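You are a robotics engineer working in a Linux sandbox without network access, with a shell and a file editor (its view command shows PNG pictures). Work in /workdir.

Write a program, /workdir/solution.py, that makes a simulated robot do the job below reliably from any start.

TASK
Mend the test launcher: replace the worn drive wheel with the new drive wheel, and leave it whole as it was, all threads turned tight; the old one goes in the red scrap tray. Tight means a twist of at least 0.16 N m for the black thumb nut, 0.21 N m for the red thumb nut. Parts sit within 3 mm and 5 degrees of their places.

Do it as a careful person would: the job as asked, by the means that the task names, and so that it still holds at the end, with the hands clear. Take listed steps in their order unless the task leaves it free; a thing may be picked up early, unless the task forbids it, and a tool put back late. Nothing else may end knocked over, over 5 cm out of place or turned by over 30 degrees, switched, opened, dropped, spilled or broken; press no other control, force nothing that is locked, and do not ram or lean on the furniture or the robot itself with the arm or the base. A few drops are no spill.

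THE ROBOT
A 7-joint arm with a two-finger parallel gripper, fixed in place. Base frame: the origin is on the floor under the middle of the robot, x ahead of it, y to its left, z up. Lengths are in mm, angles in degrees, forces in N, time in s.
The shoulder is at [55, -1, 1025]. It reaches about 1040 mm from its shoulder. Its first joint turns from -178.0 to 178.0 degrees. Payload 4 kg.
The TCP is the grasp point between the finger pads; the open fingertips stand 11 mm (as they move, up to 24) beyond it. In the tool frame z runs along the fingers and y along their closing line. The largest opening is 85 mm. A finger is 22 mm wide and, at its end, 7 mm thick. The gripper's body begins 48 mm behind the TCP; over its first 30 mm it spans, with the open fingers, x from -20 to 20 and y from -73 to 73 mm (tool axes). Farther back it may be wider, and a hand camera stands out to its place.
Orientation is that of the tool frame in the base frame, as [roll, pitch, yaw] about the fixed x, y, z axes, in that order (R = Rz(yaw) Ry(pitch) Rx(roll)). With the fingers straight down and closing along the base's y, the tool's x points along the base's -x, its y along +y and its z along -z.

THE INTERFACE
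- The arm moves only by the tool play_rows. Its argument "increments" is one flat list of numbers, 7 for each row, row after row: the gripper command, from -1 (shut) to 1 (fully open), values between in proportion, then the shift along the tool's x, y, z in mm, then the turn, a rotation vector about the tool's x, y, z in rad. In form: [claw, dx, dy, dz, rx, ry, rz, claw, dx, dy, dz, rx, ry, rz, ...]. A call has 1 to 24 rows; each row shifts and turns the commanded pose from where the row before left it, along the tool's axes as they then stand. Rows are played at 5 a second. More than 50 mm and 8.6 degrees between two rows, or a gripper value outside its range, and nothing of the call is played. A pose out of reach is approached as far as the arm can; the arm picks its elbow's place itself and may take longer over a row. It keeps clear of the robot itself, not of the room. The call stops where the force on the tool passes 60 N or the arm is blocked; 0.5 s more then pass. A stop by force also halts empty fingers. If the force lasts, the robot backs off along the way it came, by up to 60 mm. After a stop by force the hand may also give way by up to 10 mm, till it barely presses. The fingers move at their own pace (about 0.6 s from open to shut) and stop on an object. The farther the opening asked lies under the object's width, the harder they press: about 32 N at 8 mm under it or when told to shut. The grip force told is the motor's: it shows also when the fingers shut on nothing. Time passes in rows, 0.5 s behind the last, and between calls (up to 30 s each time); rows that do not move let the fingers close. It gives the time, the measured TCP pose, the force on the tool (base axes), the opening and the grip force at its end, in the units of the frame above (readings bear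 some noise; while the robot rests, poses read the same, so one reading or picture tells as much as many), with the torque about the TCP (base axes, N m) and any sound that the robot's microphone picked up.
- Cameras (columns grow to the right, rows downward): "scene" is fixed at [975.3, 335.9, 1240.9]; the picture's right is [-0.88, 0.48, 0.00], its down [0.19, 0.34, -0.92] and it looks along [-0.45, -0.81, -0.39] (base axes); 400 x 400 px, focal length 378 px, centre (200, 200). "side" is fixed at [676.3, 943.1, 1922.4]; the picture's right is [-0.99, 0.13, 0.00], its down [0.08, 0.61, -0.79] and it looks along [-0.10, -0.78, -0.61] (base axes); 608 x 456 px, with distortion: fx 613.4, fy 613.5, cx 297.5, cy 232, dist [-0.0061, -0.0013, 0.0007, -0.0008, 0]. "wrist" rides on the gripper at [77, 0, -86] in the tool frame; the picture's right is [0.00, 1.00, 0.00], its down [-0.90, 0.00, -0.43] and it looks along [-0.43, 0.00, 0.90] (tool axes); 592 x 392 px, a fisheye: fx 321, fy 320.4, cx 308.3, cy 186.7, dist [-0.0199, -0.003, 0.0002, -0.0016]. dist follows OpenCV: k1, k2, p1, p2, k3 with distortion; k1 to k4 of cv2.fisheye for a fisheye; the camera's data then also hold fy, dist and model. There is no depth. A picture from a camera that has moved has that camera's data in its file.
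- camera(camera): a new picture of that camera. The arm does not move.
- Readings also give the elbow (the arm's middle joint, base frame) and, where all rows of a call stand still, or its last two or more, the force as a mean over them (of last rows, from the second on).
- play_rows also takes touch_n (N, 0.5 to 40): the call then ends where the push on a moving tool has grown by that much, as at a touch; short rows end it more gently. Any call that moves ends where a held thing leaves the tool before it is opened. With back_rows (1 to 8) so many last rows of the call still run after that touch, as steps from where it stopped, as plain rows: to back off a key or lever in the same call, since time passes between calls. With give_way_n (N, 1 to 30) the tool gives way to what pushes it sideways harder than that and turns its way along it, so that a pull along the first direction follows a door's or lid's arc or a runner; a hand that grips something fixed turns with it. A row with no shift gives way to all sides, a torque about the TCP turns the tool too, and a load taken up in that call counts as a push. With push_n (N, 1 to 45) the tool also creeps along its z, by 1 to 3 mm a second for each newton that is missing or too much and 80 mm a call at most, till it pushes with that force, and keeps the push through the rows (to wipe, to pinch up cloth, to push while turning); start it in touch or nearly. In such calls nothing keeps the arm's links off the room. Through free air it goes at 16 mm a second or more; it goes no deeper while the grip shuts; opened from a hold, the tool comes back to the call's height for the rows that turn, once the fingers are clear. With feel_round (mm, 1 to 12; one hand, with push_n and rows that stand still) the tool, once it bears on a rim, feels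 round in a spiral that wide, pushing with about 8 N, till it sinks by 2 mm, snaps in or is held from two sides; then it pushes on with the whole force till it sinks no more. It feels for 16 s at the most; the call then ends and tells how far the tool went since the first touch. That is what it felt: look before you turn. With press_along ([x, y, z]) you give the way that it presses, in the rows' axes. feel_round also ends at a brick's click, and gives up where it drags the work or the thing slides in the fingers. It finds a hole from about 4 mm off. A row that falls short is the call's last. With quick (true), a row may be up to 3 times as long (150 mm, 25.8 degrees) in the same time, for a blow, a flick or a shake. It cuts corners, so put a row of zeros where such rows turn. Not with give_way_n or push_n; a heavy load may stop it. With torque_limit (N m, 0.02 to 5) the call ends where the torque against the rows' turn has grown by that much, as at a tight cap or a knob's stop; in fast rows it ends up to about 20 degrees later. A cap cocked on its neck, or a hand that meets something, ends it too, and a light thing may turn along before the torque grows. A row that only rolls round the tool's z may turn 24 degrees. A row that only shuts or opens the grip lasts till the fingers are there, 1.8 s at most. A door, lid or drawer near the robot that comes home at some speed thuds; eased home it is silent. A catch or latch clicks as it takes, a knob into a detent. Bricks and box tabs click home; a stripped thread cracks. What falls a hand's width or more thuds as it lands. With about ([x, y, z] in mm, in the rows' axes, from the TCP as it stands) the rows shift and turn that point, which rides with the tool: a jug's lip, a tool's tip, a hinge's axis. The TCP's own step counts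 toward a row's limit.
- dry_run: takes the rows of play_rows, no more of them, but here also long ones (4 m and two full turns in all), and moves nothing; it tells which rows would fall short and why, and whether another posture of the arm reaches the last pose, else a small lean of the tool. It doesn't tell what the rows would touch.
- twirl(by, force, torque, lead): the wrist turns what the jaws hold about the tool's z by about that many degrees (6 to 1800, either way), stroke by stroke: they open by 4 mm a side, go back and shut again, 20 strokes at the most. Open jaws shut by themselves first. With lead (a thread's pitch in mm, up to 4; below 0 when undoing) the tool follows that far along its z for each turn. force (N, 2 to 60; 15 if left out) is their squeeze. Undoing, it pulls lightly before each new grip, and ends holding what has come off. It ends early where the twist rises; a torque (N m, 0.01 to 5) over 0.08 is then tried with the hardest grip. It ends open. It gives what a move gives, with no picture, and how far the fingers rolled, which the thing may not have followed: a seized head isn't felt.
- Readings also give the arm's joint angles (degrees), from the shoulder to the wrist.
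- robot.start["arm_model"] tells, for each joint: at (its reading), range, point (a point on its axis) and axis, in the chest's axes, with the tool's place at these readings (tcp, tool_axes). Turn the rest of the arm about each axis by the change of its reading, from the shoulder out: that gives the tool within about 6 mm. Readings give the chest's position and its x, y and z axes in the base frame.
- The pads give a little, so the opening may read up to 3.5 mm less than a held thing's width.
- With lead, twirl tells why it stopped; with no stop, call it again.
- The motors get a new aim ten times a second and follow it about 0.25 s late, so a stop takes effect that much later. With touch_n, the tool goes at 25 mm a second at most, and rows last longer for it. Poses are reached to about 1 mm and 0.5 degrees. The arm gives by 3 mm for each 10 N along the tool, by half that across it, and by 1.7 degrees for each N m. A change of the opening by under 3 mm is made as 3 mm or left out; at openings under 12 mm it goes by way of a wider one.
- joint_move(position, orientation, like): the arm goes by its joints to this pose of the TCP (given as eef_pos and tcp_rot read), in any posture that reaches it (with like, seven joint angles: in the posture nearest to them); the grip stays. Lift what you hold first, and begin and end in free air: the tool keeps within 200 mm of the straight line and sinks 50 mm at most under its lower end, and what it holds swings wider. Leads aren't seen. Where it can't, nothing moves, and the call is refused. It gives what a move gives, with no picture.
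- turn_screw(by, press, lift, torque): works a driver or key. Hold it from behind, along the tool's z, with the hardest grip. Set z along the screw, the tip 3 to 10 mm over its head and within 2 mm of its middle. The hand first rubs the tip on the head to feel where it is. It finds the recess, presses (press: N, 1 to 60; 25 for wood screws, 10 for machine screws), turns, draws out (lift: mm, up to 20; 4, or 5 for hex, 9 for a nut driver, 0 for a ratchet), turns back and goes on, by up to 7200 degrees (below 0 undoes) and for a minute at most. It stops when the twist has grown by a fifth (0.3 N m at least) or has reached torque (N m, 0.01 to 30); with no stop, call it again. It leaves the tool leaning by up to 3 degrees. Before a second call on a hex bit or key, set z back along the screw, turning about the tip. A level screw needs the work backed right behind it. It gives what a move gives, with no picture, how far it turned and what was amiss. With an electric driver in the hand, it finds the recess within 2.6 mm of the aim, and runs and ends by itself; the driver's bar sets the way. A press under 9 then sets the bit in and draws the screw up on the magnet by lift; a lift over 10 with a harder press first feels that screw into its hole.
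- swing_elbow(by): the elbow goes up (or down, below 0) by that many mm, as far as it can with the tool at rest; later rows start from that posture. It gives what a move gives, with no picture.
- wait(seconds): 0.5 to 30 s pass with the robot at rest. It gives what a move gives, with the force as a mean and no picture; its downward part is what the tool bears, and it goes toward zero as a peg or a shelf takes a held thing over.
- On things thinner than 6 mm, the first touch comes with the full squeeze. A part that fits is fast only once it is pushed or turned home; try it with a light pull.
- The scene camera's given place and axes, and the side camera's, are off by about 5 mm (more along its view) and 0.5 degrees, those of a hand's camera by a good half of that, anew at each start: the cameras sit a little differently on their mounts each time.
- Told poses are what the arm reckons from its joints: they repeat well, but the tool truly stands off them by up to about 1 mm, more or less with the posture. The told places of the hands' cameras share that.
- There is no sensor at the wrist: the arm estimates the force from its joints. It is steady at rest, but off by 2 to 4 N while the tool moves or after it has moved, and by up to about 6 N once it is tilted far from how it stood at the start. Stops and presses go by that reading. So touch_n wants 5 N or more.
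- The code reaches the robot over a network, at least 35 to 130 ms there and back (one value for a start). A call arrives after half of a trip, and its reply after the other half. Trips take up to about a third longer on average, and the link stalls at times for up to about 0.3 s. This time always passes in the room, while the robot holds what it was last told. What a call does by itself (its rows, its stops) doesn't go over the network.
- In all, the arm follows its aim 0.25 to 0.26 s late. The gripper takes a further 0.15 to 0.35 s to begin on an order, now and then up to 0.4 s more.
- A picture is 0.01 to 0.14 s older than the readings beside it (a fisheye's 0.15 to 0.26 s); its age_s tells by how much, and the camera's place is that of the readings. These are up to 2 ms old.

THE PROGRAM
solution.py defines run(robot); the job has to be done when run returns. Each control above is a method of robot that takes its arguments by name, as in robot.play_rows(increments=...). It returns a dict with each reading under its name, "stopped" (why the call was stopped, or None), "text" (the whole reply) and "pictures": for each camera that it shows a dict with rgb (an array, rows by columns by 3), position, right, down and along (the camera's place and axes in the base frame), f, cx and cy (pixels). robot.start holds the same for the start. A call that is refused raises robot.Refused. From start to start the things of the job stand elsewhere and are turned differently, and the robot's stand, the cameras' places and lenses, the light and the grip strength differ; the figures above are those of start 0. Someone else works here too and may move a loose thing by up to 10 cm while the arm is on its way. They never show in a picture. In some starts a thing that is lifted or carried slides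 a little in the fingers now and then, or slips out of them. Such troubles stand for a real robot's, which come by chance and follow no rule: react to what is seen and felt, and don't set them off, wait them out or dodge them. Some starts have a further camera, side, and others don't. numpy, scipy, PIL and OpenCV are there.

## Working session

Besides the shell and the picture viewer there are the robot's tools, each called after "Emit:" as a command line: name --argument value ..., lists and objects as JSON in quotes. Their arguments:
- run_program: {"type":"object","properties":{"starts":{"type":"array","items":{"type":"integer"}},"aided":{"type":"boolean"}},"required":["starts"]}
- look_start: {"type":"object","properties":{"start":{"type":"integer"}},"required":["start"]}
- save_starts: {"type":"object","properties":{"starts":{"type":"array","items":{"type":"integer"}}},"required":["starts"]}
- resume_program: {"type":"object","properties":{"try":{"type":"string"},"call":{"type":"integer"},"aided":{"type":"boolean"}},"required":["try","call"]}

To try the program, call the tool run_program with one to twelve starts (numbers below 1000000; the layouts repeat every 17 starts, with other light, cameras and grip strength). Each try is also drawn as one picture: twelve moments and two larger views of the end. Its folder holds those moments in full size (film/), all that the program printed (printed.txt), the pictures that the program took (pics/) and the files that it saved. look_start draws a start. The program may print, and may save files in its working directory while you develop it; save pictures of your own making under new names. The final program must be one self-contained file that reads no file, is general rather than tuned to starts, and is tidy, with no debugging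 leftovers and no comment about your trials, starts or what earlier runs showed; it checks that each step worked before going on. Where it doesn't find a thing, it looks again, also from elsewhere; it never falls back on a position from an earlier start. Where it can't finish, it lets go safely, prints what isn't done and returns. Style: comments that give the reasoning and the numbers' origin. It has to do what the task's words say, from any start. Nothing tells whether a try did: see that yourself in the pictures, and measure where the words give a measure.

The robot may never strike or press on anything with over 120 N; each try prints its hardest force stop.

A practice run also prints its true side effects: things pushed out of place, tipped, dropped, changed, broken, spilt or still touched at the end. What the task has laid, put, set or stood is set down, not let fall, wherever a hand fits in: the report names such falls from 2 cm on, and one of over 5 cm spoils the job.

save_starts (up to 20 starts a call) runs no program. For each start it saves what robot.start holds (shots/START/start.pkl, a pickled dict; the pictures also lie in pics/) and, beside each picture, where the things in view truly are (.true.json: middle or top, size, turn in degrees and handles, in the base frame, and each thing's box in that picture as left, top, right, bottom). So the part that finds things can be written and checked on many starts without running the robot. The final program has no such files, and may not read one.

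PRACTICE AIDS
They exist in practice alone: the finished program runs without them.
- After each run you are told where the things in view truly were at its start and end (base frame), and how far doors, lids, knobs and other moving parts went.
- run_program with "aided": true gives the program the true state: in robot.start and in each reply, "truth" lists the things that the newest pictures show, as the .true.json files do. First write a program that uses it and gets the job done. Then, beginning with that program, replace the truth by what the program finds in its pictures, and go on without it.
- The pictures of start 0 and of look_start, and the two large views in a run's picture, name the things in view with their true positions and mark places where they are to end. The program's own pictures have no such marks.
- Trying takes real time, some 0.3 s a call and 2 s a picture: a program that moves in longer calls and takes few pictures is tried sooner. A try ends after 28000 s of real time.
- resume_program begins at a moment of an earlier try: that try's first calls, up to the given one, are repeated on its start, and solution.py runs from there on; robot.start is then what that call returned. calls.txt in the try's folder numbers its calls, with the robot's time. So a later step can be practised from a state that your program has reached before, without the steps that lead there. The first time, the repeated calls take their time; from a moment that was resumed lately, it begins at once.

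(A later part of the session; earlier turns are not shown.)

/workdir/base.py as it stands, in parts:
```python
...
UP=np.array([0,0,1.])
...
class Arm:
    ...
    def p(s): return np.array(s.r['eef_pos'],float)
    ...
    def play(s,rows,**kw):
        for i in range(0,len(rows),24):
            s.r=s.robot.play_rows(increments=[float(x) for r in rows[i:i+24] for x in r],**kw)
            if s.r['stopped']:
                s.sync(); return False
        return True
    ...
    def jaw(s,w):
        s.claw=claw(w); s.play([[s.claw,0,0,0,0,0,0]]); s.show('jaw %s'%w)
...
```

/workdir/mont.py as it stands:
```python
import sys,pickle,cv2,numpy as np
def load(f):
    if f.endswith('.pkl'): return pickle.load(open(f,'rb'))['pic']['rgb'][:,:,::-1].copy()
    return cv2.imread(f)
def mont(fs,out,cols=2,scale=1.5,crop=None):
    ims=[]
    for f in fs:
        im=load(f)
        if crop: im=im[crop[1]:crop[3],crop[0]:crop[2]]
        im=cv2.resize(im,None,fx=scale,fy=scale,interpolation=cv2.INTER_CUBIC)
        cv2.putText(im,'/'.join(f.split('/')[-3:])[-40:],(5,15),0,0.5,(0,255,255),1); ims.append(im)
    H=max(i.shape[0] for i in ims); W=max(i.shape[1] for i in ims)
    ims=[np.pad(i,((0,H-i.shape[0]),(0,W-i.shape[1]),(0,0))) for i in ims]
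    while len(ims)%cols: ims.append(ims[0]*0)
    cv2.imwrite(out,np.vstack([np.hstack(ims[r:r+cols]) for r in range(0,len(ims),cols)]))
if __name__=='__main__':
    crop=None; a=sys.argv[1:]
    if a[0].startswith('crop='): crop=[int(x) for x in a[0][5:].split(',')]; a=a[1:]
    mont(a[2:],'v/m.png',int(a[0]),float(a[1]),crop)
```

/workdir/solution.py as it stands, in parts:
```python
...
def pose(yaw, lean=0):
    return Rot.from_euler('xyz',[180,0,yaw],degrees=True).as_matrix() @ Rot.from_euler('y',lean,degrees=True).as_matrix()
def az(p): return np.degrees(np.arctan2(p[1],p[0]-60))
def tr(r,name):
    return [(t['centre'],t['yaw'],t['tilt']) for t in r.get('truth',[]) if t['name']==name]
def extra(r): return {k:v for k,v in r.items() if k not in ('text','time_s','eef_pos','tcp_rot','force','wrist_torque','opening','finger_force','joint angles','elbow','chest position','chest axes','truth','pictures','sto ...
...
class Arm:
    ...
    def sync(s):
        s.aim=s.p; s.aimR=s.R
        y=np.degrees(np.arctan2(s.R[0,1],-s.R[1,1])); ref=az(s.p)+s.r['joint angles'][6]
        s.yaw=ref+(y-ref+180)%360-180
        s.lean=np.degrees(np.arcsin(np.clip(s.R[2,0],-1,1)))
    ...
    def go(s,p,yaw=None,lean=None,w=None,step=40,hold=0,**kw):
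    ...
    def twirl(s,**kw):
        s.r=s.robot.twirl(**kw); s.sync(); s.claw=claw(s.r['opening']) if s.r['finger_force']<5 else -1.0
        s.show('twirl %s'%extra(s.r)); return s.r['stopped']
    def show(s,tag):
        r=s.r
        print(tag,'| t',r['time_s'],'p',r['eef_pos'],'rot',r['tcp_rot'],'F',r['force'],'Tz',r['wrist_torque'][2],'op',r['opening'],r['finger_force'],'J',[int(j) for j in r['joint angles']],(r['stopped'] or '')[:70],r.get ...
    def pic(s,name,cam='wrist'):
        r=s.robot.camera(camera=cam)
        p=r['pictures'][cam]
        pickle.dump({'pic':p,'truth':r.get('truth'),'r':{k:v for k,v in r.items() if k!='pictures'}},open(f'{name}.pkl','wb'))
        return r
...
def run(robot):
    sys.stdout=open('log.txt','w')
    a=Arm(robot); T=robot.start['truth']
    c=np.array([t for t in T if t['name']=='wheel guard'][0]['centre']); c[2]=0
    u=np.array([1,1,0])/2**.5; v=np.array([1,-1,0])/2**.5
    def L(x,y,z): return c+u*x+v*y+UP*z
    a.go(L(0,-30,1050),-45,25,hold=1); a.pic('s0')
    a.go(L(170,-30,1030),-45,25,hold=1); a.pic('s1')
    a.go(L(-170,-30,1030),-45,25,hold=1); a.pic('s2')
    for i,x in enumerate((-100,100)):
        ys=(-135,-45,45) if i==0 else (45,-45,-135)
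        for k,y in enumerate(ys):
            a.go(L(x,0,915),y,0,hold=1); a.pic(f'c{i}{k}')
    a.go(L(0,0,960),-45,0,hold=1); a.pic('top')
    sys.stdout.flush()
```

Emit:
run_program --starts '[0,2,3,4,5,6,7,8]' --aided true

```text
start 0: the program ran to its end; ended at 31 s after 20 calls; force stops 0; side effects: none; picture: runs/008_start0/film.png
truly, at the start (base frame, mm): wheel guard middle [594.0, -382.0, 860.0], turned -135.0 degrees; drive wheel middle [623.0, -353.0, 814.0], turned -135.0 degrees; drive wheel middle [512.0, -620.0, 751.0], turned 77.0 degrees; red thumb nut middle [665.0, -311.0, 863.0], turned -135.0 degrees; black thumb nut middle [565.0, -411.0, 833.0], turned -135.0 degrees; red thumb nut middle [523.0, -453.0, 863.0], turned -135.0 degrees; worn drive wheel middle [565.0, -411.0, 814.0], turned -135.0 degrees; red scrap tray top [717.0, -246.0, 745.0], turned 148.0 degrees
truly, at the end (base frame, mm): wheel guard middle [594.0, -382.0, 860.0], turned -135.0 degrees; drive wheel middle [623.0, -353.0, 814.0], turned -135.0 degrees; drive wheel middle [512.0, -620.0, 751.0], turned 77.0 degrees; red thumb nut middle [665.0, -311.0, 863.0], turned -135.0 degrees; red thumb nut middle [523.0, -453.0, 863.0], turned -135.0 degrees; worn drive wheel middle [565.0, -411.0, 814.0], turned -135.0 degrees; red scrap tray top [717.0, -246.0, 745.0], turned 148.0 degrees; scrap tray middle [717.0, -246.0, 757.0], turned 148.0 degrees; leaflet middle [890.0, -568.0, 873.0], turned -134.0 degrees

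start 2: the program ran to its end; ended at 32 s after 20 calls; force stops 0; side effects: none; picture: runs/008_start2/film.png
truly, at the start (base frame, mm): wheel guard middle [488.0, -488.0, 860.0], turned -135.0 degrees; drive wheel middle [517.0, -459.0, 814.0], turned -135.0 degrees; drive wheel middle [281.0, -554.0, 751.0], turned 163.0 degrees; black thumb nut middle [517.0, -459.0, 833.0], turned -135.0 degrees; red thumb nut middle [559.0, -417.0, 863.0], turned -135.0 degrees; black thumb nut middle [459.0, -517.0, 833.0], turned -135.0 degrees; red thumb nut middle [417.0, -559.0, 863.0], turned -135.0 degrees; worn drive wheel middle [459.0, -517.0, 814.0], turned -135.0 degrees; red scrap tray top [634.0, -383.0, 747.0], turned 135.0 degrees; scrap tray middle [635.0, -382.0, 759.0], turned 135.0 degrees; used cork middle [759.0, -133.0, 753.0], turned 15.0 degrees
truly, at the end (base frame, mm): wheel guard middle [488.0, -488.0, 860.0], turned -135.0 degrees; drive wheel middle [517.0, -459.0, 814.0], turned -135.0 degrees; drive wheel middle [281.0, -554.0, 751.0], turned 163.0 degrees; black thumb nut middle [517.0, -459.0, 833.0], turned -135.0 degrees; red thumb nut middle [559.0, -417.0, 863.0], turned -135.0 degrees; black thumb nut middle [459.0, -517.0, 833.0], turned -135.0 degrees; red thumb nut middle [417.0, -559.0, 863.0], turned -135.0 degrees; worn drive wheel middle [459.0, -517.0, 814.0], turned -135.0 degrees; red scrap tray top [634.0, -383.0, 747.0], turned 135.0 degrees; scrap tray middle [635.0, -382.0, 759.0], turned 135.0 degrees; leaflet middle [774.0, -605.0, 873.0], turned -152.0 degrees

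start 3: the program ran to its end; ended at 35 s after 21 calls; force stops 0; side effects: none; picture: runs/008_start3/film.png
truly, at the start (base frame, mm): wheel guard middle [417.0, -346.0, 860.0], turned -135.0 degrees; drive wheel middle [446.0, -317.0, 814.0], turned -135.0 degrees; drive wheel middle [247.0, -522.0, 751.0], turned 170.0 degrees; red thumb nut middle [488.0, -276.0, 863.0], turned -135.0 degrees; red thumb nut middle [346.0, -417.0, 863.0], turned -135.0 degrees; worn drive wheel middle [388.0, -375.0, 814.0], turned -135.0 degrees; red scrap tray top [552.0, -141.0, 743.0], turned -135.0 degrees; scrap tray middle [552.0, -141.0, 755.0], turned -135.0 degrees
truly, at the end (base frame, mm): wheel guard middle [417.0, -346.0, 860.0], turned -135.0 degrees; drive wheel middle [446.0, -317.0, 814.0], turned -135.0 degrees; drive wheel middle [247.0, -522.0, 751.0], turned 170.0 degrees; red thumb nut middle [488.0, -276.0, 863.0], turned -135.0 degrees; red thumb nut middle [346.0, -417.0, 863.0], turned -135.0 degrees; worn drive wheel middle [388.0, -375.0, 814.0], turned -135.0 degrees; red scrap tray top [552.0, -141.0, 743.0], turned -135.0 degrees; scrap tray middle [552.0, -141.0, 755.0], turned -135.0 degrees; leaflet middle [564.0, -631.0, 873.0], turned -152.0 degrees

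start 4: the program ran to its end; ended at 31 s after 20 calls; force stops 0; side effects: none; picture: runs/008_start4/film.png
truly, at the start (base frame, mm): wheel guard middle [452.0, -382.0, 860.0], turned -135.0 degrees; drive wheel middle [481.0, -353.0, 814.0], turned -135.0 degrees; drive wheel middle [380.0, -584.0, 751.0], turned -139.0 degrees; black thumb nut middle [481.0, -353.0, 833.0], turned -135.0 degrees; red thumb nut middle [523.0, -311.0, 863.0], turned -135.0 degrees; black thumb nut middle [423.0, -411.0, 833.0], turned -135.0 degrees; red thumb nut middle [382.0, -453.0, 863.0], turned -135.0 degrees; worn drive wheel middle [423.0, -411.0, 814.0], turned -135.0 degrees; red scrap tray top [587.0, -177.0, 743.0], turned -135.0 degrees; scrap tray middle [587.0, -177.0, 755.0], turned -135.0 degrees; leaflet middle [591.0, -601.0, 873.0], turned -130.0 degrees
truly, at the end (base frame, mm): wheel guard middle [452.0, -382.0, 860.0], turned -135.0 degrees; drive wheel middle [481.0, -353.0, 814.0], turned -135.0 degrees; drive wheel middle [380.0, -584.0, 751.0], turned -139.0 degrees; black thumb nut middle [481.0, -353.0, 833.0], turned -135.0 degrees; red thumb nut middle [523.0, -311.0, 863.0], turned -135.0 degrees; black thumb nut middle [423.0, -411.0, 833.0], turned -135.0 degrees; red thumb nut middle [382.0, -453.0, 863.0], turned -135.0 degrees; worn drive wheel middle [423.0, -411.0, 814.0], turned -135.0 degrees; red scrap tray top [587.0, -177.0, 743.0], turned -135.0 degrees; leaflet middle [591.0, -601.0, 873.0], turned -130.0 degrees; scrap tray middle [587.0, -177.0, 755.0], turned -135.0 degrees

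start 5: the program ran to its end; ended at 33 s after 20 calls; force stops 0; side effects: none; picture: runs/008_start5/film.png
truly, at the start (base frame, mm): wheel guard middle [594.0, -382.0, 860.0], turned -135.0 degrees; drive wheel middle [623.0, -353.0, 814.0], turned -135.0 degrees; drive wheel middle [404.0, -522.0, 751.0], turned -166.0 degrees; black thumb nut middle [623.0, -353.0, 833.0], turned -135.0 degrees; red thumb nut middle [665.0, -311.0, 863.0], turned -135.0 degrees; black thumb nut middle [565.0, -411.0, 833.0], turned -135.0 degrees; red thumb nut middle [523.0, -453.0, 863.0], turned -135.0 degrees; worn drive wheel middle [565.0, -411.0, 814.0], turned -135.0 degrees; red scrap tray top [728.0, -251.0, 745.0], turned -25.0 degrees
truly, at the end (base frame, mm): wheel guard middle [594.0, -382.0, 860.0], turned -135.0 degrees; drive wheel middle [623.0, -353.0, 814.0], turned -135.0 degrees; drive wheel middle [404.0, -522.0, 751.0], turned -166.0 degrees; black thumb nut middle [623.0, -353.0, 833.0], turned -135.0 degrees; red thumb nut middle [665.0, -311.0, 863.0], turned -135.0 degrees; black thumb nut middle [565.0, -411.0, 833.0], turned -135.0 degrees; red thumb nut middle [523.0, -453.0, 863.0], turned -135.0 degrees; worn drive wheel middle [565.0, -411.0, 814.0], turned -135.0 degrees; red scrap tray top [728.0, -251.0, 745.0], turned -25.0 degrees; scrap tray middle [728.0, -251.0, 757.0], turned -25.0 degrees; leaflet middle [894.0, -496.0, 873.0], turned -129.0 degrees

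start 6: the program ran to its end; ended at 32 s after 20 calls; force stops 0; side effects: none; picture: runs/008_start6/film.png
truly, at the start (base frame, mm): wheel guard middle [453.0, -311.0, 860.0], turned -135.0 degrees; drive wheel middle [482.0, -282.0, 814.0], turned -135.0 degrees; drive wheel middle [231.0, -505.0, 751.0], turned -148.0 degrees; black thumb nut middle [482.0, -282.0, 833.0], turned -135.0 degrees; red thumb nut middle [523.0, -240.0, 863.0], turned -135.0 degrees; black thumb nut middle [424.0, -340.0, 833.0], turned -135.0 degrees; red thumb nut middle [382.0, -382.0, 863.0], turned -135.0 degrees; worn drive wheel middle [424.0, -340.0, 814.0], turned -135.0 degrees; red scrap tray top [587.0, -106.0, 743.0], turned -135.0 degrees
truly, at the end (base frame, mm): wheel guard middle [453.0, -311.0, 860.0], turned -135.0 degrees; drive wheel middle [482.0, -282.0, 814.0], turned -135.0 degrees; drive wheel middle [231.0, -505.0, 751.0], turned -148.0 degrees; black thumb nut middle [482.0, -282.0, 833.0], turned -135.0 degrees; red thumb nut middle [523.0, -240.0, 863.0], turned -135.0 degrees; black thumb nut middle [424.0, -340.0, 833.0], turned -135.0 degrees; red thumb nut middle [382.0, -382.0, 863.0], turned -135.0 degrees; worn drive wheel middle [424.0, -340.0, 814.0], turned -135.0 degrees; red scrap tray top [587.0, -106.0, 743.0], turned -135.0 degrees; leaflet middle [669.0, -467.0, 873.0], turned -145.0 degrees; scrap tray middle [587.0, -106.0, 755.0], turned -135.0 degrees

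start 7: the program ran to its end; ended at 32 s after 20 calls; force stops 0; side effects: none; picture: runs/008_start7/film.png
truly, at the start (base frame, mm): wheel guard middle [523.0, -453.0, 860.0], turned -135.0 degrees; drive wheel middle [552.0, -424.0, 814.0], turned -135.0 degrees; drive wheel middle [379.0, -578.0, 751.0], turned 176.0 degrees; black thumb nut middle [552.0, -424.0, 833.0], turned -135.0 degrees; red thumb nut middle [594.0, -382.0, 863.0], turned -135.0 degrees; black thumb nut middle [494.0, -482.0, 833.0], turned -135.0 degrees; red thumb nut middle [453.0, -523.0, 863.0], turned -135.0 degrees; worn drive wheel middle [494.0, -482.0, 814.0], turned -135.0 degrees; red scrap tray top [658.0, -247.0, 743.0], turned -135.0 degrees; scrap tray middle [658.0, -247.0, 755.0], turned -135.0 degrees
truly, at the end (base frame, mm): wheel guard middle [523.0, -453.0, 860.0], turned -135.0 degrees; drive wheel middle [552.0, -424.0, 814.0], turned -135.0 degrees; drive wheel middle [379.0, -578.0, 751.0], turned 176.0 degrees; red thumb nut middle [594.0, -382.0, 863.0], turned -135.0 degrees; red thumb nut middle [453.0, -523.0, 863.0], turned -135.0 degrees; worn drive wheel middle [494.0, -482.0, 814.0], turned -135.0 degrees; red scrap tray top [658.0, -247.0, 743.0], turned -135.0 degrees; leaflet middle [681.0, -556.0, 873.0], turned -131.0 degrees; scrap tray middle [658.0, -247.0, 755.0], turned -135.0 degrees

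start 8: the program ran to its end; ended at 31 s after 20 calls; force stops 0; side effects: none; picture: runs/008_start8/film.png
truly, at the start (base frame, mm): wheel guard middle [488.0, -346.0, 860.0], turned -135.0 degrees; drive wheel middle [517.0, -317.0, 814.0], turned -135.0 degrees; drive wheel middle [307.0, -411.0, 751.0], turned -8.0 degrees; red thumb nut middle [559.0, -276.0, 863.0], turned -135.0 degrees; red thumb nut middle [417.0, -417.0, 863.0], turned -135.0 degrees; worn drive wheel middle [459.0, -375.0, 814.0], turned -135.0 degrees; red scrap tray top [622.0, -141.0, 743.0], turned -135.0 degrees
truly, at the end (base frame, mm): wheel guard middle [488.0, -346.0, 860.0], turned -135.0 degrees; drive wheel middle [517.0, -317.0, 814.0], turned -135.0 degrees; drive wheel middle [307.0, -411.0, 751.0], turned -8.0 degrees; red thumb nut middle [559.0, -276.0, 863.0], turned -135.0 degrees; red thumb nut middle [417.0, -417.0, 863.0], turned -135.0 degrees; worn drive wheel middle [459.0, -375.0, 814.0], turned -135.0 degrees; red scrap tray top [622.0, -141.0, 743.0], turned -135.0 degrees; leaflet middle [730.0, -426.0, 873.0], turned -156.0 degrees; scrap tray middle [622.0, -141.0, 755.0], turned -135.0 degrees
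```

```bash
cd /workdir; ls runs; cut -c1-190 runs/*_start3/log.txt | tail -10
```

```text
002_start1
003_start1
004_start1
005_start1
006_start1
007_start1
008_start0
008_start2
008_start3
008_start4
008_start5
008_start6
008_start7
008_start8
go [ 395.8 -324.8 1050. ] | t 7.9 p [396.1, -324.9, 1051.2] rot [-179.8, -25.1, -45.0] F [-0.1, 0.4, 1.4] Tz 0.03 op 85.2 0.0 J [91, -6, 134, 106, 7, 44, -4]  
go [ 516.  -204.6 1030. ] | t 9.8 p [516.1, -204.3, 1030.8] rot [179.7, -25.1, -44.7] F [-1.1, -0.6, 0.6] Tz 0.14 op 85.2 0.1 J [124, -15, 135, 101, 32, 48, -48]  
go [ 275.6 -445.  1030. ] | t 12.6 p [275.1, -445.0, 1030.9] rot [179.9, -25.0, -44.9] F [-0.8, 0.9, 0.8] Tz -0.01 op 85.2 0.1 J [70, -14, 135, 103, 0, 43, 23]  
go [ 346.3 -416.7  915. ] | t 16.1 p [346.4, -417.3, 915.8] rot [-179.9, -0.1, -135.0] F [-2.1, 0.7, 0.3] Tz 0.08 op 85.2 0.1 J [103, -35, 149, 86, 19, 62, -92]  
go [ 346.3 -416.7  915. ] | t 19.4 p [346.4, -417.2, 916.0] rot [179.9, -0.1, -45.0] F [-0.6, 0.3, 0.5] Tz 0.07 op 85.2 0.1 J [92, -42, 126, 87, 36, 68, -16]  
go [ 346.3 -416.7  915. ] | t 22.8 p [346.2, -417.2, 915.6] rot [179.7, 0.0, 45.1] F [-1.2, 0.8, -0.1] Tz -0.02 op 85.2 0.1 J [85, -53, 105, 87, 52, 78, 61]  
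go [ 487.7 -275.3  915. ] | t 24.8 p [487.9, -275.2, 915.7] rot [179.7, 0.0, 45.0] F [-0.3, 1.0, 0.3] Tz -0.03 op 85.2 0.1 J [109, -51, 108, 86, 50, 77, 40]  
go [ 487.7 -275.3  915. ] | t 28.1 p [487.2, -275.8, 915.6] rot [179.9, -0.1, -45.2] F [-1.3, 1.9, -0.2] Tz 0.12 op 85.2 0.0 J [116, -41, 130, 86, 33, 67, -37]  
go [ 487.7 -275.3  915. ] | t 31.4 p [487.3, -275.4, 914.6] rot [-179.8, 0.2, -135.1] F [-2.0, 1.2, -0.2] Tz -0.03 op 85.2 0.0 J [126, -36, 149, 86, 19, 62, -115]  
go [ 417. -346.  960.] | t 34.8 p [416.8, -346.6, 960.1] rot [179.7, 0.1, -45.0] F [0.2, 0.2, 1.4] Tz 0.06 op 85.2 0.1 J [101, -39, 123, 84, 33, 74, -26]  
```

```bash
cd /workdir; python3 - <<'E'
s=open('solution.py').read()
s=s.replace("    a.go(L(0,-30,1050),-45,25,hold=1); a.pic('s0')","""    p=L(0,-60,1100)
    try:
        a.r=robot.joint_move(position=[float(x) for x in p],orientation=[float(x) for x in Rot.from_matrix(pose(-45,25)).as_euler('xyz',degrees=True)],like=[float(az(p)),20,0,70,0,60,0]); a.sync(); a.show('jm'); print(extra(a.r))
    except robot.Refused as e: print('REFUSED',e)
    a.go(L(0,-30,1050),-45,25,hold=1); a.pic('s0')""")
open('solution.py','w').write(s)
E
```

```text
(no output)
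```

Emit:
run_program --starts '[1,9,10,11,12,13,14,15,16]' --aided true

```text
start 1: the program ran to its end; ended at 34 s after 21 calls; force stops 0; side effects: none; picture: runs/009_start1/film.png
truly, at the start (base frame, mm): wheel guard middle [523.0, -382.0, 860.0], turned -135.0 degrees; drive wheel middle [552.0, -353.0, 814.0], turned -135.0 degrees; drive wheel middle [353.0, -525.0, 751.0], turned 78.0 degrees; black thumb nut middle [552.0, -353.0, 833.0], turned -135.0 degrees; red thumb nut middle [594.0, -311.0, 863.0], turned -135.0 degrees; black thumb nut middle [494.0, -411.0, 833.0], turned -135.0 degrees; red thumb nut middle [452.0, -453.0, 863.0], turned -135.0 degrees; worn drive wheel middle [494.0, -411.0, 814.0], turned -135.0 degrees; red scrap tray top [658.0, -177.0, 743.0], turned -135.0 degrees
truly, at the end (base frame, mm): wheel guard middle [523.0, -382.0, 860.0], turned -135.0 degrees; drive wheel middle [552.0, -353.0, 814.0], turned -135.0 degrees; drive wheel middle [353.0, -525.0, 751.0], turned 78.0 degrees; black thumb nut middle [552.0, -353.0, 833.0], turned -135.0 degrees; red thumb nut middle [594.0, -311.0, 863.0], turned -135.0 degrees; black thumb nut middle [494.0, -411.0, 833.0], turned -135.0 degrees; red thumb nut middle [452.0, -453.0, 863.0], turned -135.0 degrees; worn drive wheel middle [494.0, -411.0, 814.0], turned -135.0 degrees; red scrap tray top [658.0, -177.0, 743.0], turned -135.0 degrees; leaflet middle [603.0, -578.0, 873.0], turned -126.0 degrees; scrap tray middle [658.0, -177.0, 755.0], turned -135.0 degrees

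start 9: the program ran to its end; ended at 36 s after 21 calls; force stops 0; side effects: none; picture: runs/009_start9/film.png
truly, at the start (base frame, mm): wheel guard middle [382.0, -453.0, 860.0], turned -135.0 degrees; drive wheel middle [411.0, -424.0, 814.0], turned -135.0 degrees; drive wheel middle [420.0, -547.0, 751.0], turned 108.0 degrees; black thumb nut middle [411.0, -424.0, 833.0], turned -135.0 degrees; red thumb nut middle [452.0, -382.0, 863.0], turned -135.0 degrees; black thumb nut middle [353.0, -482.0, 833.0], turned -135.0 degrees; red thumb nut middle [311.0, -523.0, 863.0], turned -135.0 degrees; worn drive wheel middle [353.0, -482.0, 814.0], turned -135.0 degrees; red scrap tray top [516.0, -248.0, 743.0], turned -135.0 degrees; scrap tray middle [516.0, -248.0, 755.0], turned -135.0 degrees
truly, at the end (base frame, mm): wheel guard middle [382.0, -453.0, 860.0], turned -135.0 degrees; drive wheel middle [411.0, -424.0, 814.0], turned -135.0 degrees; drive wheel middle [420.0, -547.0, 751.0], turned 108.0 degrees; black thumb nut middle [411.0, -424.0, 833.0], turned -135.0 degrees; red thumb nut middle [452.0, -382.0, 863.0], turned -135.0 degrees; black thumb nut middle [353.0, -482.0, 833.0], turned -135.0 degrees; red thumb nut middle [311.0, -523.0, 863.0], turned -135.0 degrees; worn drive wheel middle [353.0, -482.0, 814.0], turned -135.0 degrees; red scrap tray top [516.0, -248.0, 743.0], turned -135.0 degrees; scrap tray middle [516.0, -248.0, 755.0], turned -135.0 degrees; leaflet middle [514.0, -746.0, 873.0], turned -129.0 degrees

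start 10: the program ran to its end; ended at 33 s after 21 calls; force stops 0; side effects: none; picture: runs/009_start10/film.png
truly, at the start (base frame, mm): wheel guard middle [452.0, -382.0, 860.0], turned -135.0 degrees; drive wheel middle [481.0, -353.0, 814.0], turned -135.0 degrees; drive wheel middle [262.0, -421.0, 751.0], turned -177.0 degrees; black thumb nut middle [481.0, -353.0, 833.0], turned -135.0 degrees; red thumb nut middle [523.0, -311.0, 863.0], turned -135.0 degrees; black thumb nut middle [423.0, -411.0, 833.0], turned -135.0 degrees; red thumb nut middle [382.0, -453.0, 863.0], turned -135.0 degrees; worn drive wheel middle [423.0, -411.0, 814.0], turned -135.0 degrees; red scrap tray top [587.0, -177.0, 743.0], turned -135.0 degrees
truly, at the end (base frame, mm): wheel guard middle [452.0, -382.0, 860.0], turned -135.0 degrees; drive wheel middle [481.0, -353.0, 814.0], turned -135.0 degrees; drive wheel middle [262.0, -421.0, 751.0], turned -177.0 degrees; black thumb nut middle [481.0, -353.0, 833.0], turned -135.0 degrees; red thumb nut middle [523.0, -311.0, 863.0], turned -135.0 degrees; black thumb nut middle [423.0, -411.0, 833.0], turned -135.0 degrees; red thumb nut middle [382.0, -453.0, 863.0], turned -135.0 degrees; worn drive wheel middle [423.0, -411.0, 814.0], turned -135.0 degrees; red scrap tray top [587.0, -177.0, 743.0], turned -135.0 degrees; leaflet middle [596.0, -647.0, 873.0], turned -152.0 degrees; scrap tray middle [587.0, -177.0, 755.0], turned -135.0 degrees

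start 11: the program ran to its end; ended at 33 s after 21 calls; force stops 0; side effects: none; picture: runs/009_start11/film.png
truly, at the start (base frame, mm): wheel guard middle [523.0, -453.0, 860.0], turned -135.0 degrees; drive wheel middle [552.0, -424.0, 814.0], turned -135.0 degrees; drive wheel middle [357.0, -475.0, 751.0], turned 130.0 degrees; red thumb nut middle [594.0, -382.0, 863.0], turned -135.0 degrees; black thumb nut middle [494.0, -482.0, 833.0], turned -135.0 degrees; red thumb nut middle [452.0, -523.0, 863.0], turned -135.0 degrees; worn drive wheel middle [494.0, -482.0, 814.0], turned -135.0 degrees; red scrap tray top [658.0, -248.0, 743.0], turned -135.0 degrees
truly, at the end (base frame, mm): wheel guard middle [523.0, -453.0, 860.0], turned -135.0 degrees; drive wheel middle [552.0, -424.0, 814.0], turned -135.0 degrees; drive wheel middle [357.0, -475.0, 751.0], turned 130.0 degrees; red thumb nut middle [594.0, -382.0, 863.0], turned -135.0 degrees; red thumb nut middle [452.0, -523.0, 863.0], turned -135.0 degrees; worn drive wheel middle [494.0, -482.0, 814.0], turned -135.0 degrees; red scrap tray top [658.0, -248.0, 743.0], turned -135.0 degrees; scrap tray middle [658.0, -248.0, 755.0], turned -135.0 degrees; leaflet middle [635.0, -747.0, 873.0], turned -153.0 degrees

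start 12: the program ran to its end; ended at 37 s after 21 calls; force stops 0; side effects: none; picture: runs/009_start12/film.png
truly, at the start (base frame, mm): wheel guard middle [417.0, -488.0, 860.0], turned -135.0 degrees; drive wheel middle [446.0, -459.0, 814.0], turned -135.0 degrees; drive wheel middle [568.0, -467.0, 751.0], turned -156.0 degrees; black thumb nut middle [446.0, -459.0, 833.0], turned -135.0 degrees; red thumb nut middle [488.0, -417.0, 863.0], turned -135.0 degrees; black thumb nut middle [388.0, -517.0, 833.0], turned -135.0 degrees; red thumb nut middle [346.0, -559.0, 863.0], turned -135.0 degrees; worn drive wheel middle [388.0, -517.0, 814.0], turned -135.0 degrees; red scrap tray top [551.0, -283.0, 743.0], turned -135.0 degrees; scrap tray middle [551.0, -283.0, 755.0], turned -135.0 degrees; used cork middle [688.0, -133.0, 753.0], turned 15.0 degrees; used frame middle [714.0, -126.0, 757.0], turned 15.0 degrees
truly, at the end (base frame, mm): wheel guard middle [417.0, -488.0, 860.0], turned -135.0 degrees; drive wheel middle [446.0, -459.0, 814.0], turned -135.0 degrees; drive wheel middle [568.0, -467.0, 751.0], turned -156.0 degrees; black thumb nut middle [446.0, -459.0, 833.0], turned -135.0 degrees; red thumb nut middle [488.0, -417.0, 863.0], turned -135.0 degrees; black thumb nut middle [388.0, -517.0, 833.0], turned -135.0 degrees; red thumb nut middle [346.0, -559.0, 863.0], turned -135.0 degrees; worn drive wheel middle [388.0, -517.0, 814.0], turned -135.0 degrees; red scrap tray top [551.0, -283.0, 743.0], turned -135.0 degrees; scrap tray middle [551.0, -283.0, 755.0], turned -135.0 degrees; leaflet middle [661.0, -668.0, 873.0], turned -130.0 degrees

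start 13: the program ran to its end; ended at 36 s after 21 calls; force stops 0; side effects: none; picture: runs/009_start13/film.png
truly, at the start (base frame, mm): wheel guard middle [417.0, -417.0, 860.0], turned -135.0 degrees; drive wheel middle [446.0, -388.0, 814.0], turned -135.0 degrees; drive wheel middle [497.0, -469.0, 751.0], turned -40.0 degrees; red thumb nut middle [488.0, -347.0, 863.0], turned -135.0 degrees; black thumb nut middle [388.0, -446.0, 833.0], turned -135.0 degrees; red thumb nut middle [346.0, -488.0, 863.0], turned -135.0 degrees; worn drive wheel middle [388.0, -446.0, 814.0], turned -135.0 degrees; red scrap tray top [551.0, -212.0, 743.0], turned -135.0 degrees; scrap tray middle [551.0, -212.0, 755.0], turned -135.0 degrees; used cork middle [688.0, -62.0, 753.0], turned 15.0 degrees
truly, at the end (base frame, mm): wheel guard middle [417.0, -417.0, 860.0], turned -135.0 degrees; drive wheel middle [446.0, -388.0, 814.0], turned -135.0 degrees; drive wheel middle [497.0, -469.0, 751.0], turned -40.0 degrees; red thumb nut middle [488.0, -347.0, 863.0], turned -135.0 degrees; red thumb nut middle [346.0, -488.0, 863.0], turned -135.0 degrees; worn drive wheel middle [388.0, -446.0, 814.0], turned -135.0 degrees; red scrap tray top [551.0, -212.0, 743.0], turned -135.0 degrees; leaflet middle [654.0, -583.0, 873.0], turned -127.0 degrees; scrap tray middle [551.0, -212.0, 755.0], turned -135.0 degrees

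start 14: the program ran to its end; ended at 34 s after 21 calls; force stops 0; side effects: none; picture: runs/009_start14/film.png
truly, at the start (base frame, mm): wheel guard middle [488.0, -347.0, 860.0], turned -135.0 degrees; drive wheel middle [517.0, -318.0, 814.0], turned -135.0 degrees; drive wheel middle [460.0, -232.0, 751.0], turned 133.0 degrees; black thumb nut middle [517.0, -318.0, 833.0], turned -135.0 degrees; red thumb nut middle [559.0, -276.0, 863.0], turned -135.0 degrees; black thumb nut middle [459.0, -376.0, 833.0], turned -135.0 degrees; red thumb nut middle [417.0, -417.0, 863.0], turned -135.0 degrees; worn drive wheel middle [459.0, -376.0, 814.0], turned -135.0 degrees; red scrap tray top [639.0, -222.0, 743.0], turned -82.0 degrees
truly, at the end (base frame, mm): wheel guard middle [488.0, -347.0, 860.0], turned -135.0 degrees; drive wheel middle [517.0, -318.0, 814.0], turned -135.0 degrees; drive wheel middle [460.0, -232.0, 751.0], turned 133.0 degrees; black thumb nut middle [517.0, -318.0, 833.0], turned -135.0 degrees; red thumb nut middle [559.0, -276.0, 863.0], turned -135.0 degrees; black thumb nut middle [459.0, -376.0, 833.0], turned -135.0 degrees; red thumb nut middle [417.0, -417.0, 863.0], turned -135.0 degrees; worn drive wheel middle [459.0, -376.0, 814.0], turned -135.0 degrees; red scrap tray top [639.0, -222.0, 743.0], turned -82.0 degrees; scrap tray middle [639.0, -222.0, 755.0], turned -82.0 degrees; leaflet middle [713.0, -539.0, 873.0], turned -124.0 degrees

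start 15: the program ran to its end; ended at 37 s after 21 calls; force stops 0; side effects: none; picture: runs/009_start15/film.png
truly, at the start (base frame, mm): wheel guard middle [452.0, -382.0, 860.0], turned -135.0 degrees; drive wheel middle [481.0, -353.0, 814.0], turned -135.0 degrees; drive wheel middle [145.0, -535.0, 751.0], turned -95.0 degrees; black thumb nut middle [481.0, -353.0, 833.0], turned -135.0 degrees; red thumb nut middle [523.0, -311.0, 863.0], turned -135.0 degrees; black thumb nut middle [423.0, -411.0, 833.0], turned -135.0 degrees; red thumb nut middle [382.0, -453.0, 863.0], turned -135.0 degrees; worn drive wheel middle [423.0, -411.0, 814.0], turned -135.0 degrees; red scrap tray top [587.0, -177.0, 743.0], turned -135.0 degrees
truly, at the end (base frame, mm): wheel guard middle [452.0, -382.0, 860.0], turned -135.0 degrees; drive wheel middle [481.0, -353.0, 814.0], turned -135.0 degrees; drive wheel middle [145.0, -535.0, 751.0], turned -95.0 degrees; red thumb nut middle [523.0, -311.0, 863.0], turned -135.0 degrees; red thumb nut middle [382.0, -453.0, 863.0], turned -135.0 degrees; worn drive wheel middle [423.0, -411.0, 814.0], turned -135.0 degrees; red scrap tray top [587.0, -177.0, 743.0], turned -135.0 degrees; scrap tray middle [587.0, -177.0, 755.0], turned -135.0 degrees; leaflet middle [744.0, -523.0, 873.0], turned -146.0 degrees

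start 16: the program ran to its end; ended at 35 s after 21 calls; force stops 0; side effects: none; picture: runs/009_start16/film.png
truly, at the start (base frame, mm): wheel guard middle [488.0, -488.0, 860.0], turned -135.0 degrees; drive wheel middle [517.0, -459.0, 814.0], turned -135.0 degrees; drive wheel middle [583.0, -581.0, 751.0], turned -124.0 degrees; black thumb nut middle [517.0, -459.0, 833.0], turned -135.0 degrees; red thumb nut middle [559.0, -417.0, 863.0], turned -135.0 degrees; red thumb nut middle [417.0, -559.0, 863.0], turned -135.0 degrees; worn drive wheel middle [459.0, -517.0, 814.0], turned -135.0 degrees; red scrap tray top [622.0, -283.0, 743.0], turned -135.0 degrees
truly, at the end (base frame, mm): wheel guard middle [488.0, -488.0, 860.0], turned -135.0 degrees; drive wheel middle [517.0, -459.0, 814.0], turned -135.0 degrees; drive wheel middle [583.0, -581.0, 751.0], turned -124.0 degrees; black thumb nut middle [517.0, -459.0, 833.0], turned -135.0 degrees; red thumb nut middle [559.0, -417.0, 863.0], turned -135.0 degrees; red thumb nut middle [417.0, -559.0, 863.0], turned -135.0 degrees; worn drive wheel middle [459.0, -517.0, 814.0], turned -135.0 degrees; red scrap tray top [622.0, -283.0, 743.0], turned -135.0 degrees; scrap tray middle [622.0, -283.0, 755.0], turned -135.0 degrees; leaflet middle [826.0, -636.0, 873.0], turned -129.0 degrees
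```

```bash
cd /workdir; for d in runs/009*; do head -1 $d/log.txt | cut -c1-190; done; python3 mont.py 4 0.8 runs/008_start{0,2,5,7}/s0.pkl runs/009_start{9,12,13,14,15,16,10,11}/s0.pkl
```

```text
jm | t 7.2 p [480.3, -339.8, 1099.9] rot [-179.9, -24.7, -45.1] F [0.3, 2.7, 1.0] Tz -0.05 op 85.2 0.0 J [-46, 14, -11, 85, 8, 56, -12]  
jm | t 5.6 p [409.7, -339.0, 1100.2] rot [180.0, -25.0, -45.3] F [-0.9, -0.8, 0.5] Tz 0.2 op 85.2 0.1 J [-55, 7, -13, 94, 3, 53, -4]  
jm | t 6.0 p [480.6, -410.2, 1099.8] rot [179.8, -24.9, -44.8] F [-0.7, -1.3, 0.0] Tz -0.09 op 85.2 0.1 J [-48, 20, -6, 76, 3, 58, -3]  
jm | t 9.1 p [374.5, -445.3, 1099.8] rot [-179.9, -25.1, -45.4] F [-0.8, 0.7, 1.0] Tz 0.15 op 85.1 0.1 J [-60, 14, -3, 84, -5, 56, 14]  
jm | t 8.9 p [374.1, -374.2, 1100.0] rot [-179.9, -25.1, -45.0] F [0.3, 1.8, -0.5] Tz -0.13 op 85.3 0.1 J [-62, 7, -12, 94, -1, 53, 6]  
jm | t 6.5 p [445.8, -304.2, 1099.5] rot [180.0, -24.8, -45.1] F [0.8, -1.3, -2.3] Tz -0.01 op 85.2 0.1 J [-54, 8, -21, 93, 9, 54, -15]  
jm | t 8.2 p [409.5, -340.1, 1100.2] rot [180.0, -25.1, -45.1] F [0.3, 0.9, -1.1] Tz 0.0 op 85.2 0.1 J [-58, 7, -16, 94, 3, 53, -4]  
jm | t 6.0 p [445.7, -445.2, 1100.3] rot [-180.0, -24.8, -44.8] F [-0.4, -2.4, 2.9] Tz 0.02 op 85.2 0.0 J [-54, 20, -6, 76, 0, 58, 4]  
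jm | t 8.3 p [339.7, -410.8, 1100.1] rot [179.9, -25.1, -45.1] F [-0.4, 1.3, 0.1] Tz 0.02 op 85.3 0.0 J [-75, 9, -18, 92, -2, 54, 13]  
```

View /workdir/v/m.png

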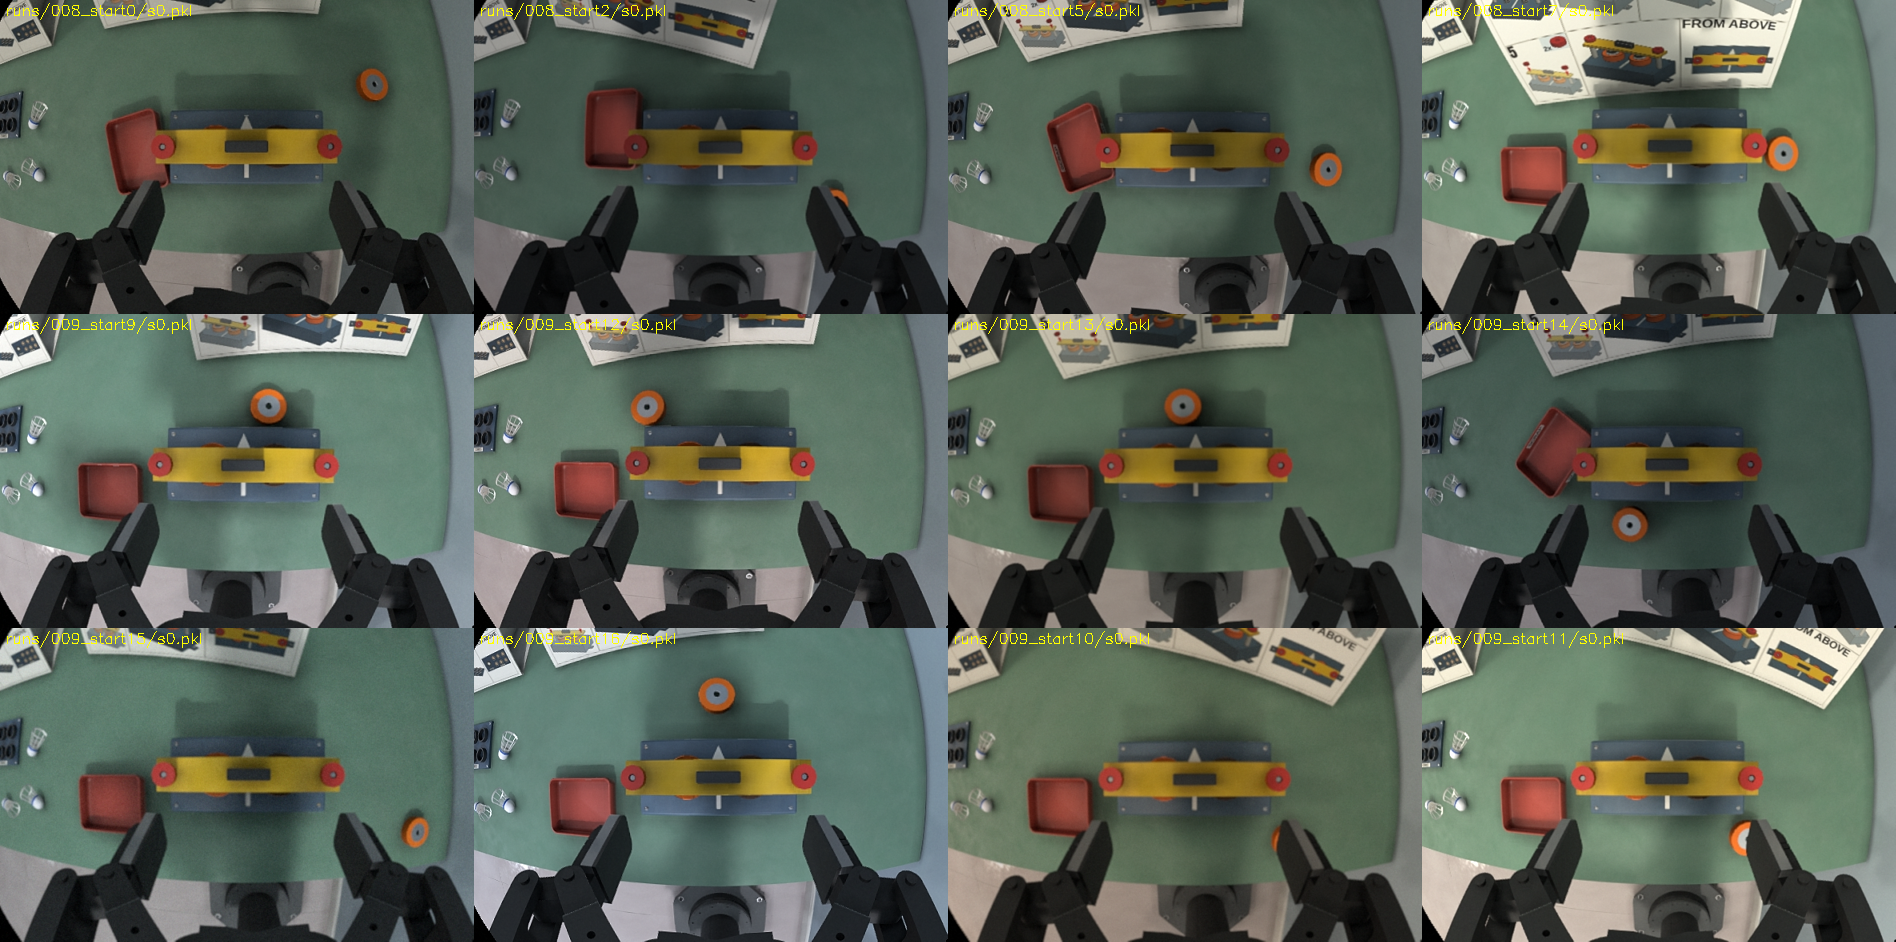

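```bash
cd /workdir
grep -n "black1_pre\|go \[ 494.3 -410.8  851" runs/006_start1/printed.txt | head -2 | cut -c1-80; awk '$2>246 && $2<255' runs/006_start1/calls.txt
cat base.py > solution.py; cat >> solution.py <<'E'
import sys
def run(robot):
    sys.stdout=open('log.txt','w')
    a=Arm(robot)
    c=np.array([523.26,-381.84,0]); u=np.array([1,1,0])/2**.5; v=np.array([1,-1,0])/2**.5
    def L(x,y,z): return c+u*x+v*y+UP*z
    if a.r['time_s']<1:
        a.go(L(0,0,1000),-45,0,w=0)
        for x,z in ((0,872),(55,856),(-55,856)):
            a.go(L(x,0,920),-45,0); a.go(L(x,0,z+32)); a.go(L(x,0,z+15),step=1.5,touch_n=6); print('# touch',a.p[2]-z,a.r['force']); a.go(L(x,0,920))
        a.go(L(100,0,930),30,0,w=46); a.go(L(100,0,882),step=15)
    a.jaw(0)
    out=[]
    for k in range(30):
        a.play([[-1,0,0,0,0,0,np.radians(3)]]); out.append((3*k+3,a.r['wrist_torque'][2],extra(a.r)) if extra(a.r) else (3*k+3,a.r['wrist_torque'][2]))
        if extra(a.r) or abs(a.r['wrist_torque'][2])>2.2: break
    print('#',out)
    a.jaw(46); a.go(a.aim+UP*50); print('#',[ (t['name'],t['yaw']) for t in a.pic('x')['truth'] if 'nut' in t['name']])
    sys.stdout.flush()
E
```

```text
61:go [ 494.3 -410.8  851. ] | t 249.4 p [493.3, -409.6, 850.4] rot [-180.0, 0.2
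87 248.0 s play_rows
88 248.1 s camera
89 249.4 s play_rows
90 254.1 s play_rows
```

Emit:
run_program --starts '[1]' --aided true

```text
start 1: the program ran to its end; ended at 54 s after 49 calls; force stops 0; side effects: none; picture: runs/010_start1/film.png
truly, at the start (base frame, mm): wheel guard middle [523.0, -382.0, 860.0], turned -135.0 degrees; drive wheel middle [552.0, -353.0, 814.0], turned -135.0 degrees; drive wheel middle [353.0, -525.0, 751.0], turned 78.0 degrees; black thumb nut middle [552.0, -353.0, 833.0], turned -135.0 degrees; red thumb nut middle [594.0, -311.0, 863.0], turned -135.0 degrees; black thumb nut middle [494.0, -411.0, 833.0], turned -135.0 degrees; red thumb nut middle [452.0, -453.0, 863.0], turned -135.0 degrees; worn drive wheel middle [494.0, -411.0, 814.0], turned -135.0 degrees; red scrap tray top [658.0, -177.0, 743.0], turned -135.0 degrees
truly, at the end (base frame, mm): wheel guard middle [523.0, -382.0, 860.0], turned -135.0 degrees; drive wheel middle [552.0, -353.0, 814.0], turned -135.0 degrees; drive wheel middle [353.0, -525.0, 751.0], turned 78.0 degrees; black thumb nut middle [552.0, -353.0, 833.0], turned -135.0 degrees; red thumb nut middle [594.0, -311.0, 863.0], turned -170.0 degrees; black thumb nut middle [494.0, -411.0, 833.0], turned -135.0 degrees; red thumb nut middle [452.0, -453.0, 863.0], turned -135.0 degrees; worn drive wheel middle [494.0, -411.0, 814.0], turned -135.0 degrees; red scrap tray top [658.0, -177.0, 743.0], turned -135.0 degrees; scrap tray middle [658.0, -177.0, 755.0], turned -135.0 degrees; leaflet middle [603.0, -578.0, 873.0], turned -126.0 degrees; used cork middle [794.0, -27.0, 753.0], turned 15.0 degrees; used frame middle [892.0, -117.0, 757.0], turned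 -85.0 degrees; used frame middle [820.0, -20.0, 757.0], turned 15.0 degrees; used cork middle [890.0, -91.0, 753.0], turned -85.0 degrees
```

```bash
cd /workdir; grep "^#" runs/010*/log.txt
```

```text
# touch 24.0 [-1.5, 1.1, 3.2]
# touch 24.0 [1.2, 1.6, -0.8]
# touch 23.799999999999955 [1.1, 0.6, 2.8]
# [(3, 0.23), (6, 0.28), (9, 0.27), (12, 0.23), (15, 0.44), (18, 0.43), (21, 0.53), (24, 0.57), (27, 0.47), (30, 0.53), (33, 0.45), (36, 0.63), (39, 0.77), (42, 0.79), (45, 0.71), (48, 0.72), (51, 0.51), (54, 0.51), (57, 0.6), (60, 0.47), (63, 0.29), (66, 0.25), (69, 0.26), (72, 0.09), (75, 0.02), (78, 0.14), (81, 0.17), (84, 0.12), (87, 0.23), (90, 0.66)]
# [('black thumb nut', -135.0), ('red thumb nut', -170.0), ('black thumb nut', -135.0), ('red thumb nut', -135.0)]
```

```bash
cd /workdir; python3 - <<'E'
s=open('solution.py').read()
s=s.replace("    a.jaw(46); a.go(a.aim+UP*50)","""    for tq in (0.5,0.8,1.2):
        a.twirl(by=120,force=30,torque=tq,lead=1.25); print('#',tq,a.r['stopped'],extra(a.r),tr(robot.camera(camera='wrist'),'black thumb nut'))
    a.jaw(46); a.go(a.aim+UP*50)""").replace("    a.jaw(0)\n","    a.go(L(-41,0,851),az(a.p)+40)\n    a.jaw(0)\n").replace("    print('#',out)","    print('#',out,tr(robot.camera(camera='wrist'),'black thumb nut'))")
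open('solution.py','w').write(s)
E
```

```text
(no output)
```

Emit:
resume_program --try "006_start1" --call 89 --aided true

```text
start 1: the program ran to its end; ended at 322 s after 42 calls; force stops 0; side effects: none; picture: runs/011_start1/film.png
truly, at the start (base frame, mm): wheel guard middle [523.0, -382.0, 860.0], turned -135.0 degrees; drive wheel middle [552.0, -353.0, 814.0], turned -135.0 degrees; drive wheel middle [353.0, -525.0, 751.0], turned 78.0 degrees; black thumb nut middle [552.0, -353.0, 833.0], turned -135.0 degrees; red thumb nut middle [594.0, -311.0, 863.0], turned -135.0 degrees; black thumb nut middle [494.0, -411.0, 833.0], turned -135.0 degrees; red thumb nut middle [452.0, -453.0, 863.0], turned -135.0 degrees; worn drive wheel middle [494.0, -411.0, 814.0], turned -135.0 degrees; red scrap tray top [658.0, -177.0, 743.0], turned -135.0 degrees
truly, at the end (base frame, mm): wheel guard middle [450.0, -308.0, 752.0], turned -135.0 degrees; drive wheel middle [552.0, -353.0, 814.0], turned -135.0 degrees; drive wheel middle [353.0, -525.0, 751.0], turned 78.0 degrees; black thumb nut middle [552.0, -353.0, 833.0], turned -135.0 degrees; red thumb nut middle [431.0, -573.0, 747.0], turned 83.0 degrees; black thumb nut middle [494.0, -411.0, 833.0], turned -135.0 degrees; red thumb nut middle [382.0, -621.0, 747.0], turned 112.0 degrees; worn drive wheel middle [494.0, -411.0, 814.0], turned -135.0 degrees; red scrap tray top [658.0, -177.0, 743.0], turned -135.0 degrees; leaflet middle [603.0, -578.0, 873.0], turned -126.0 degrees; scrap tray middle [658.0, -177.0, 755.0], turned -135.0 degrees
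```

```bash
cd /workdir; grep "^#" runs/011*/log.txt
```

```text
# [(3, 0.18), (6, 0.23), (9, 0.06), (12, 0.05), (15, -0.06), (18, 0.21), (21, 0.59), (24, 0.88), (27, 0.69), (30, 0.56), (33, 0.57), (36, 0.54), (39, 0.48), (42, 0.31), (45, 0.38), (48, 0.22), (51, 0.25), (54, 0.16), (57, 0.08), (60, -0.06), (63, 0.17), (66, 0.52), (69, 0.76), (72, 0.63), (75, 0.61), (78, 0.55), (81, 0.35), (84, 0.48), (87, 0.44), (90, 0.38)] [([552.0, -353.0, 833.0], -135.0, 0), ([494.0, -411.0, 833.0], -135.0, 0)]
# 0.5 the twist at the wrist rose to the torque asked for {'fingers rolled': 21.0, 'strokes': 2} [([552.0, -353.0, 833.0], -135.0, 0), ([494.0, -411.0, 833.0], -134.0, 0)]
# 0.8 None {'fingers rolled': 120.0, 'strokes': 2} [([552.0, -353.0, 833.0], -135.0, 0), ([494.0, -411.0, 833.0], -135.0, 0)]
# 1.2 None {'fingers rolled': 120.0, 'strokes': 2} [([552.0, -353.0, 833.0], -135.0, 0), ([494.0, -411.0, 833.0], -135.0, 0)]
# [('black thumb nut', -135.0), ('red thumb nut', 83.0), ('black thumb nut', -135.0), ('red thumb nut', 112.0)]
```

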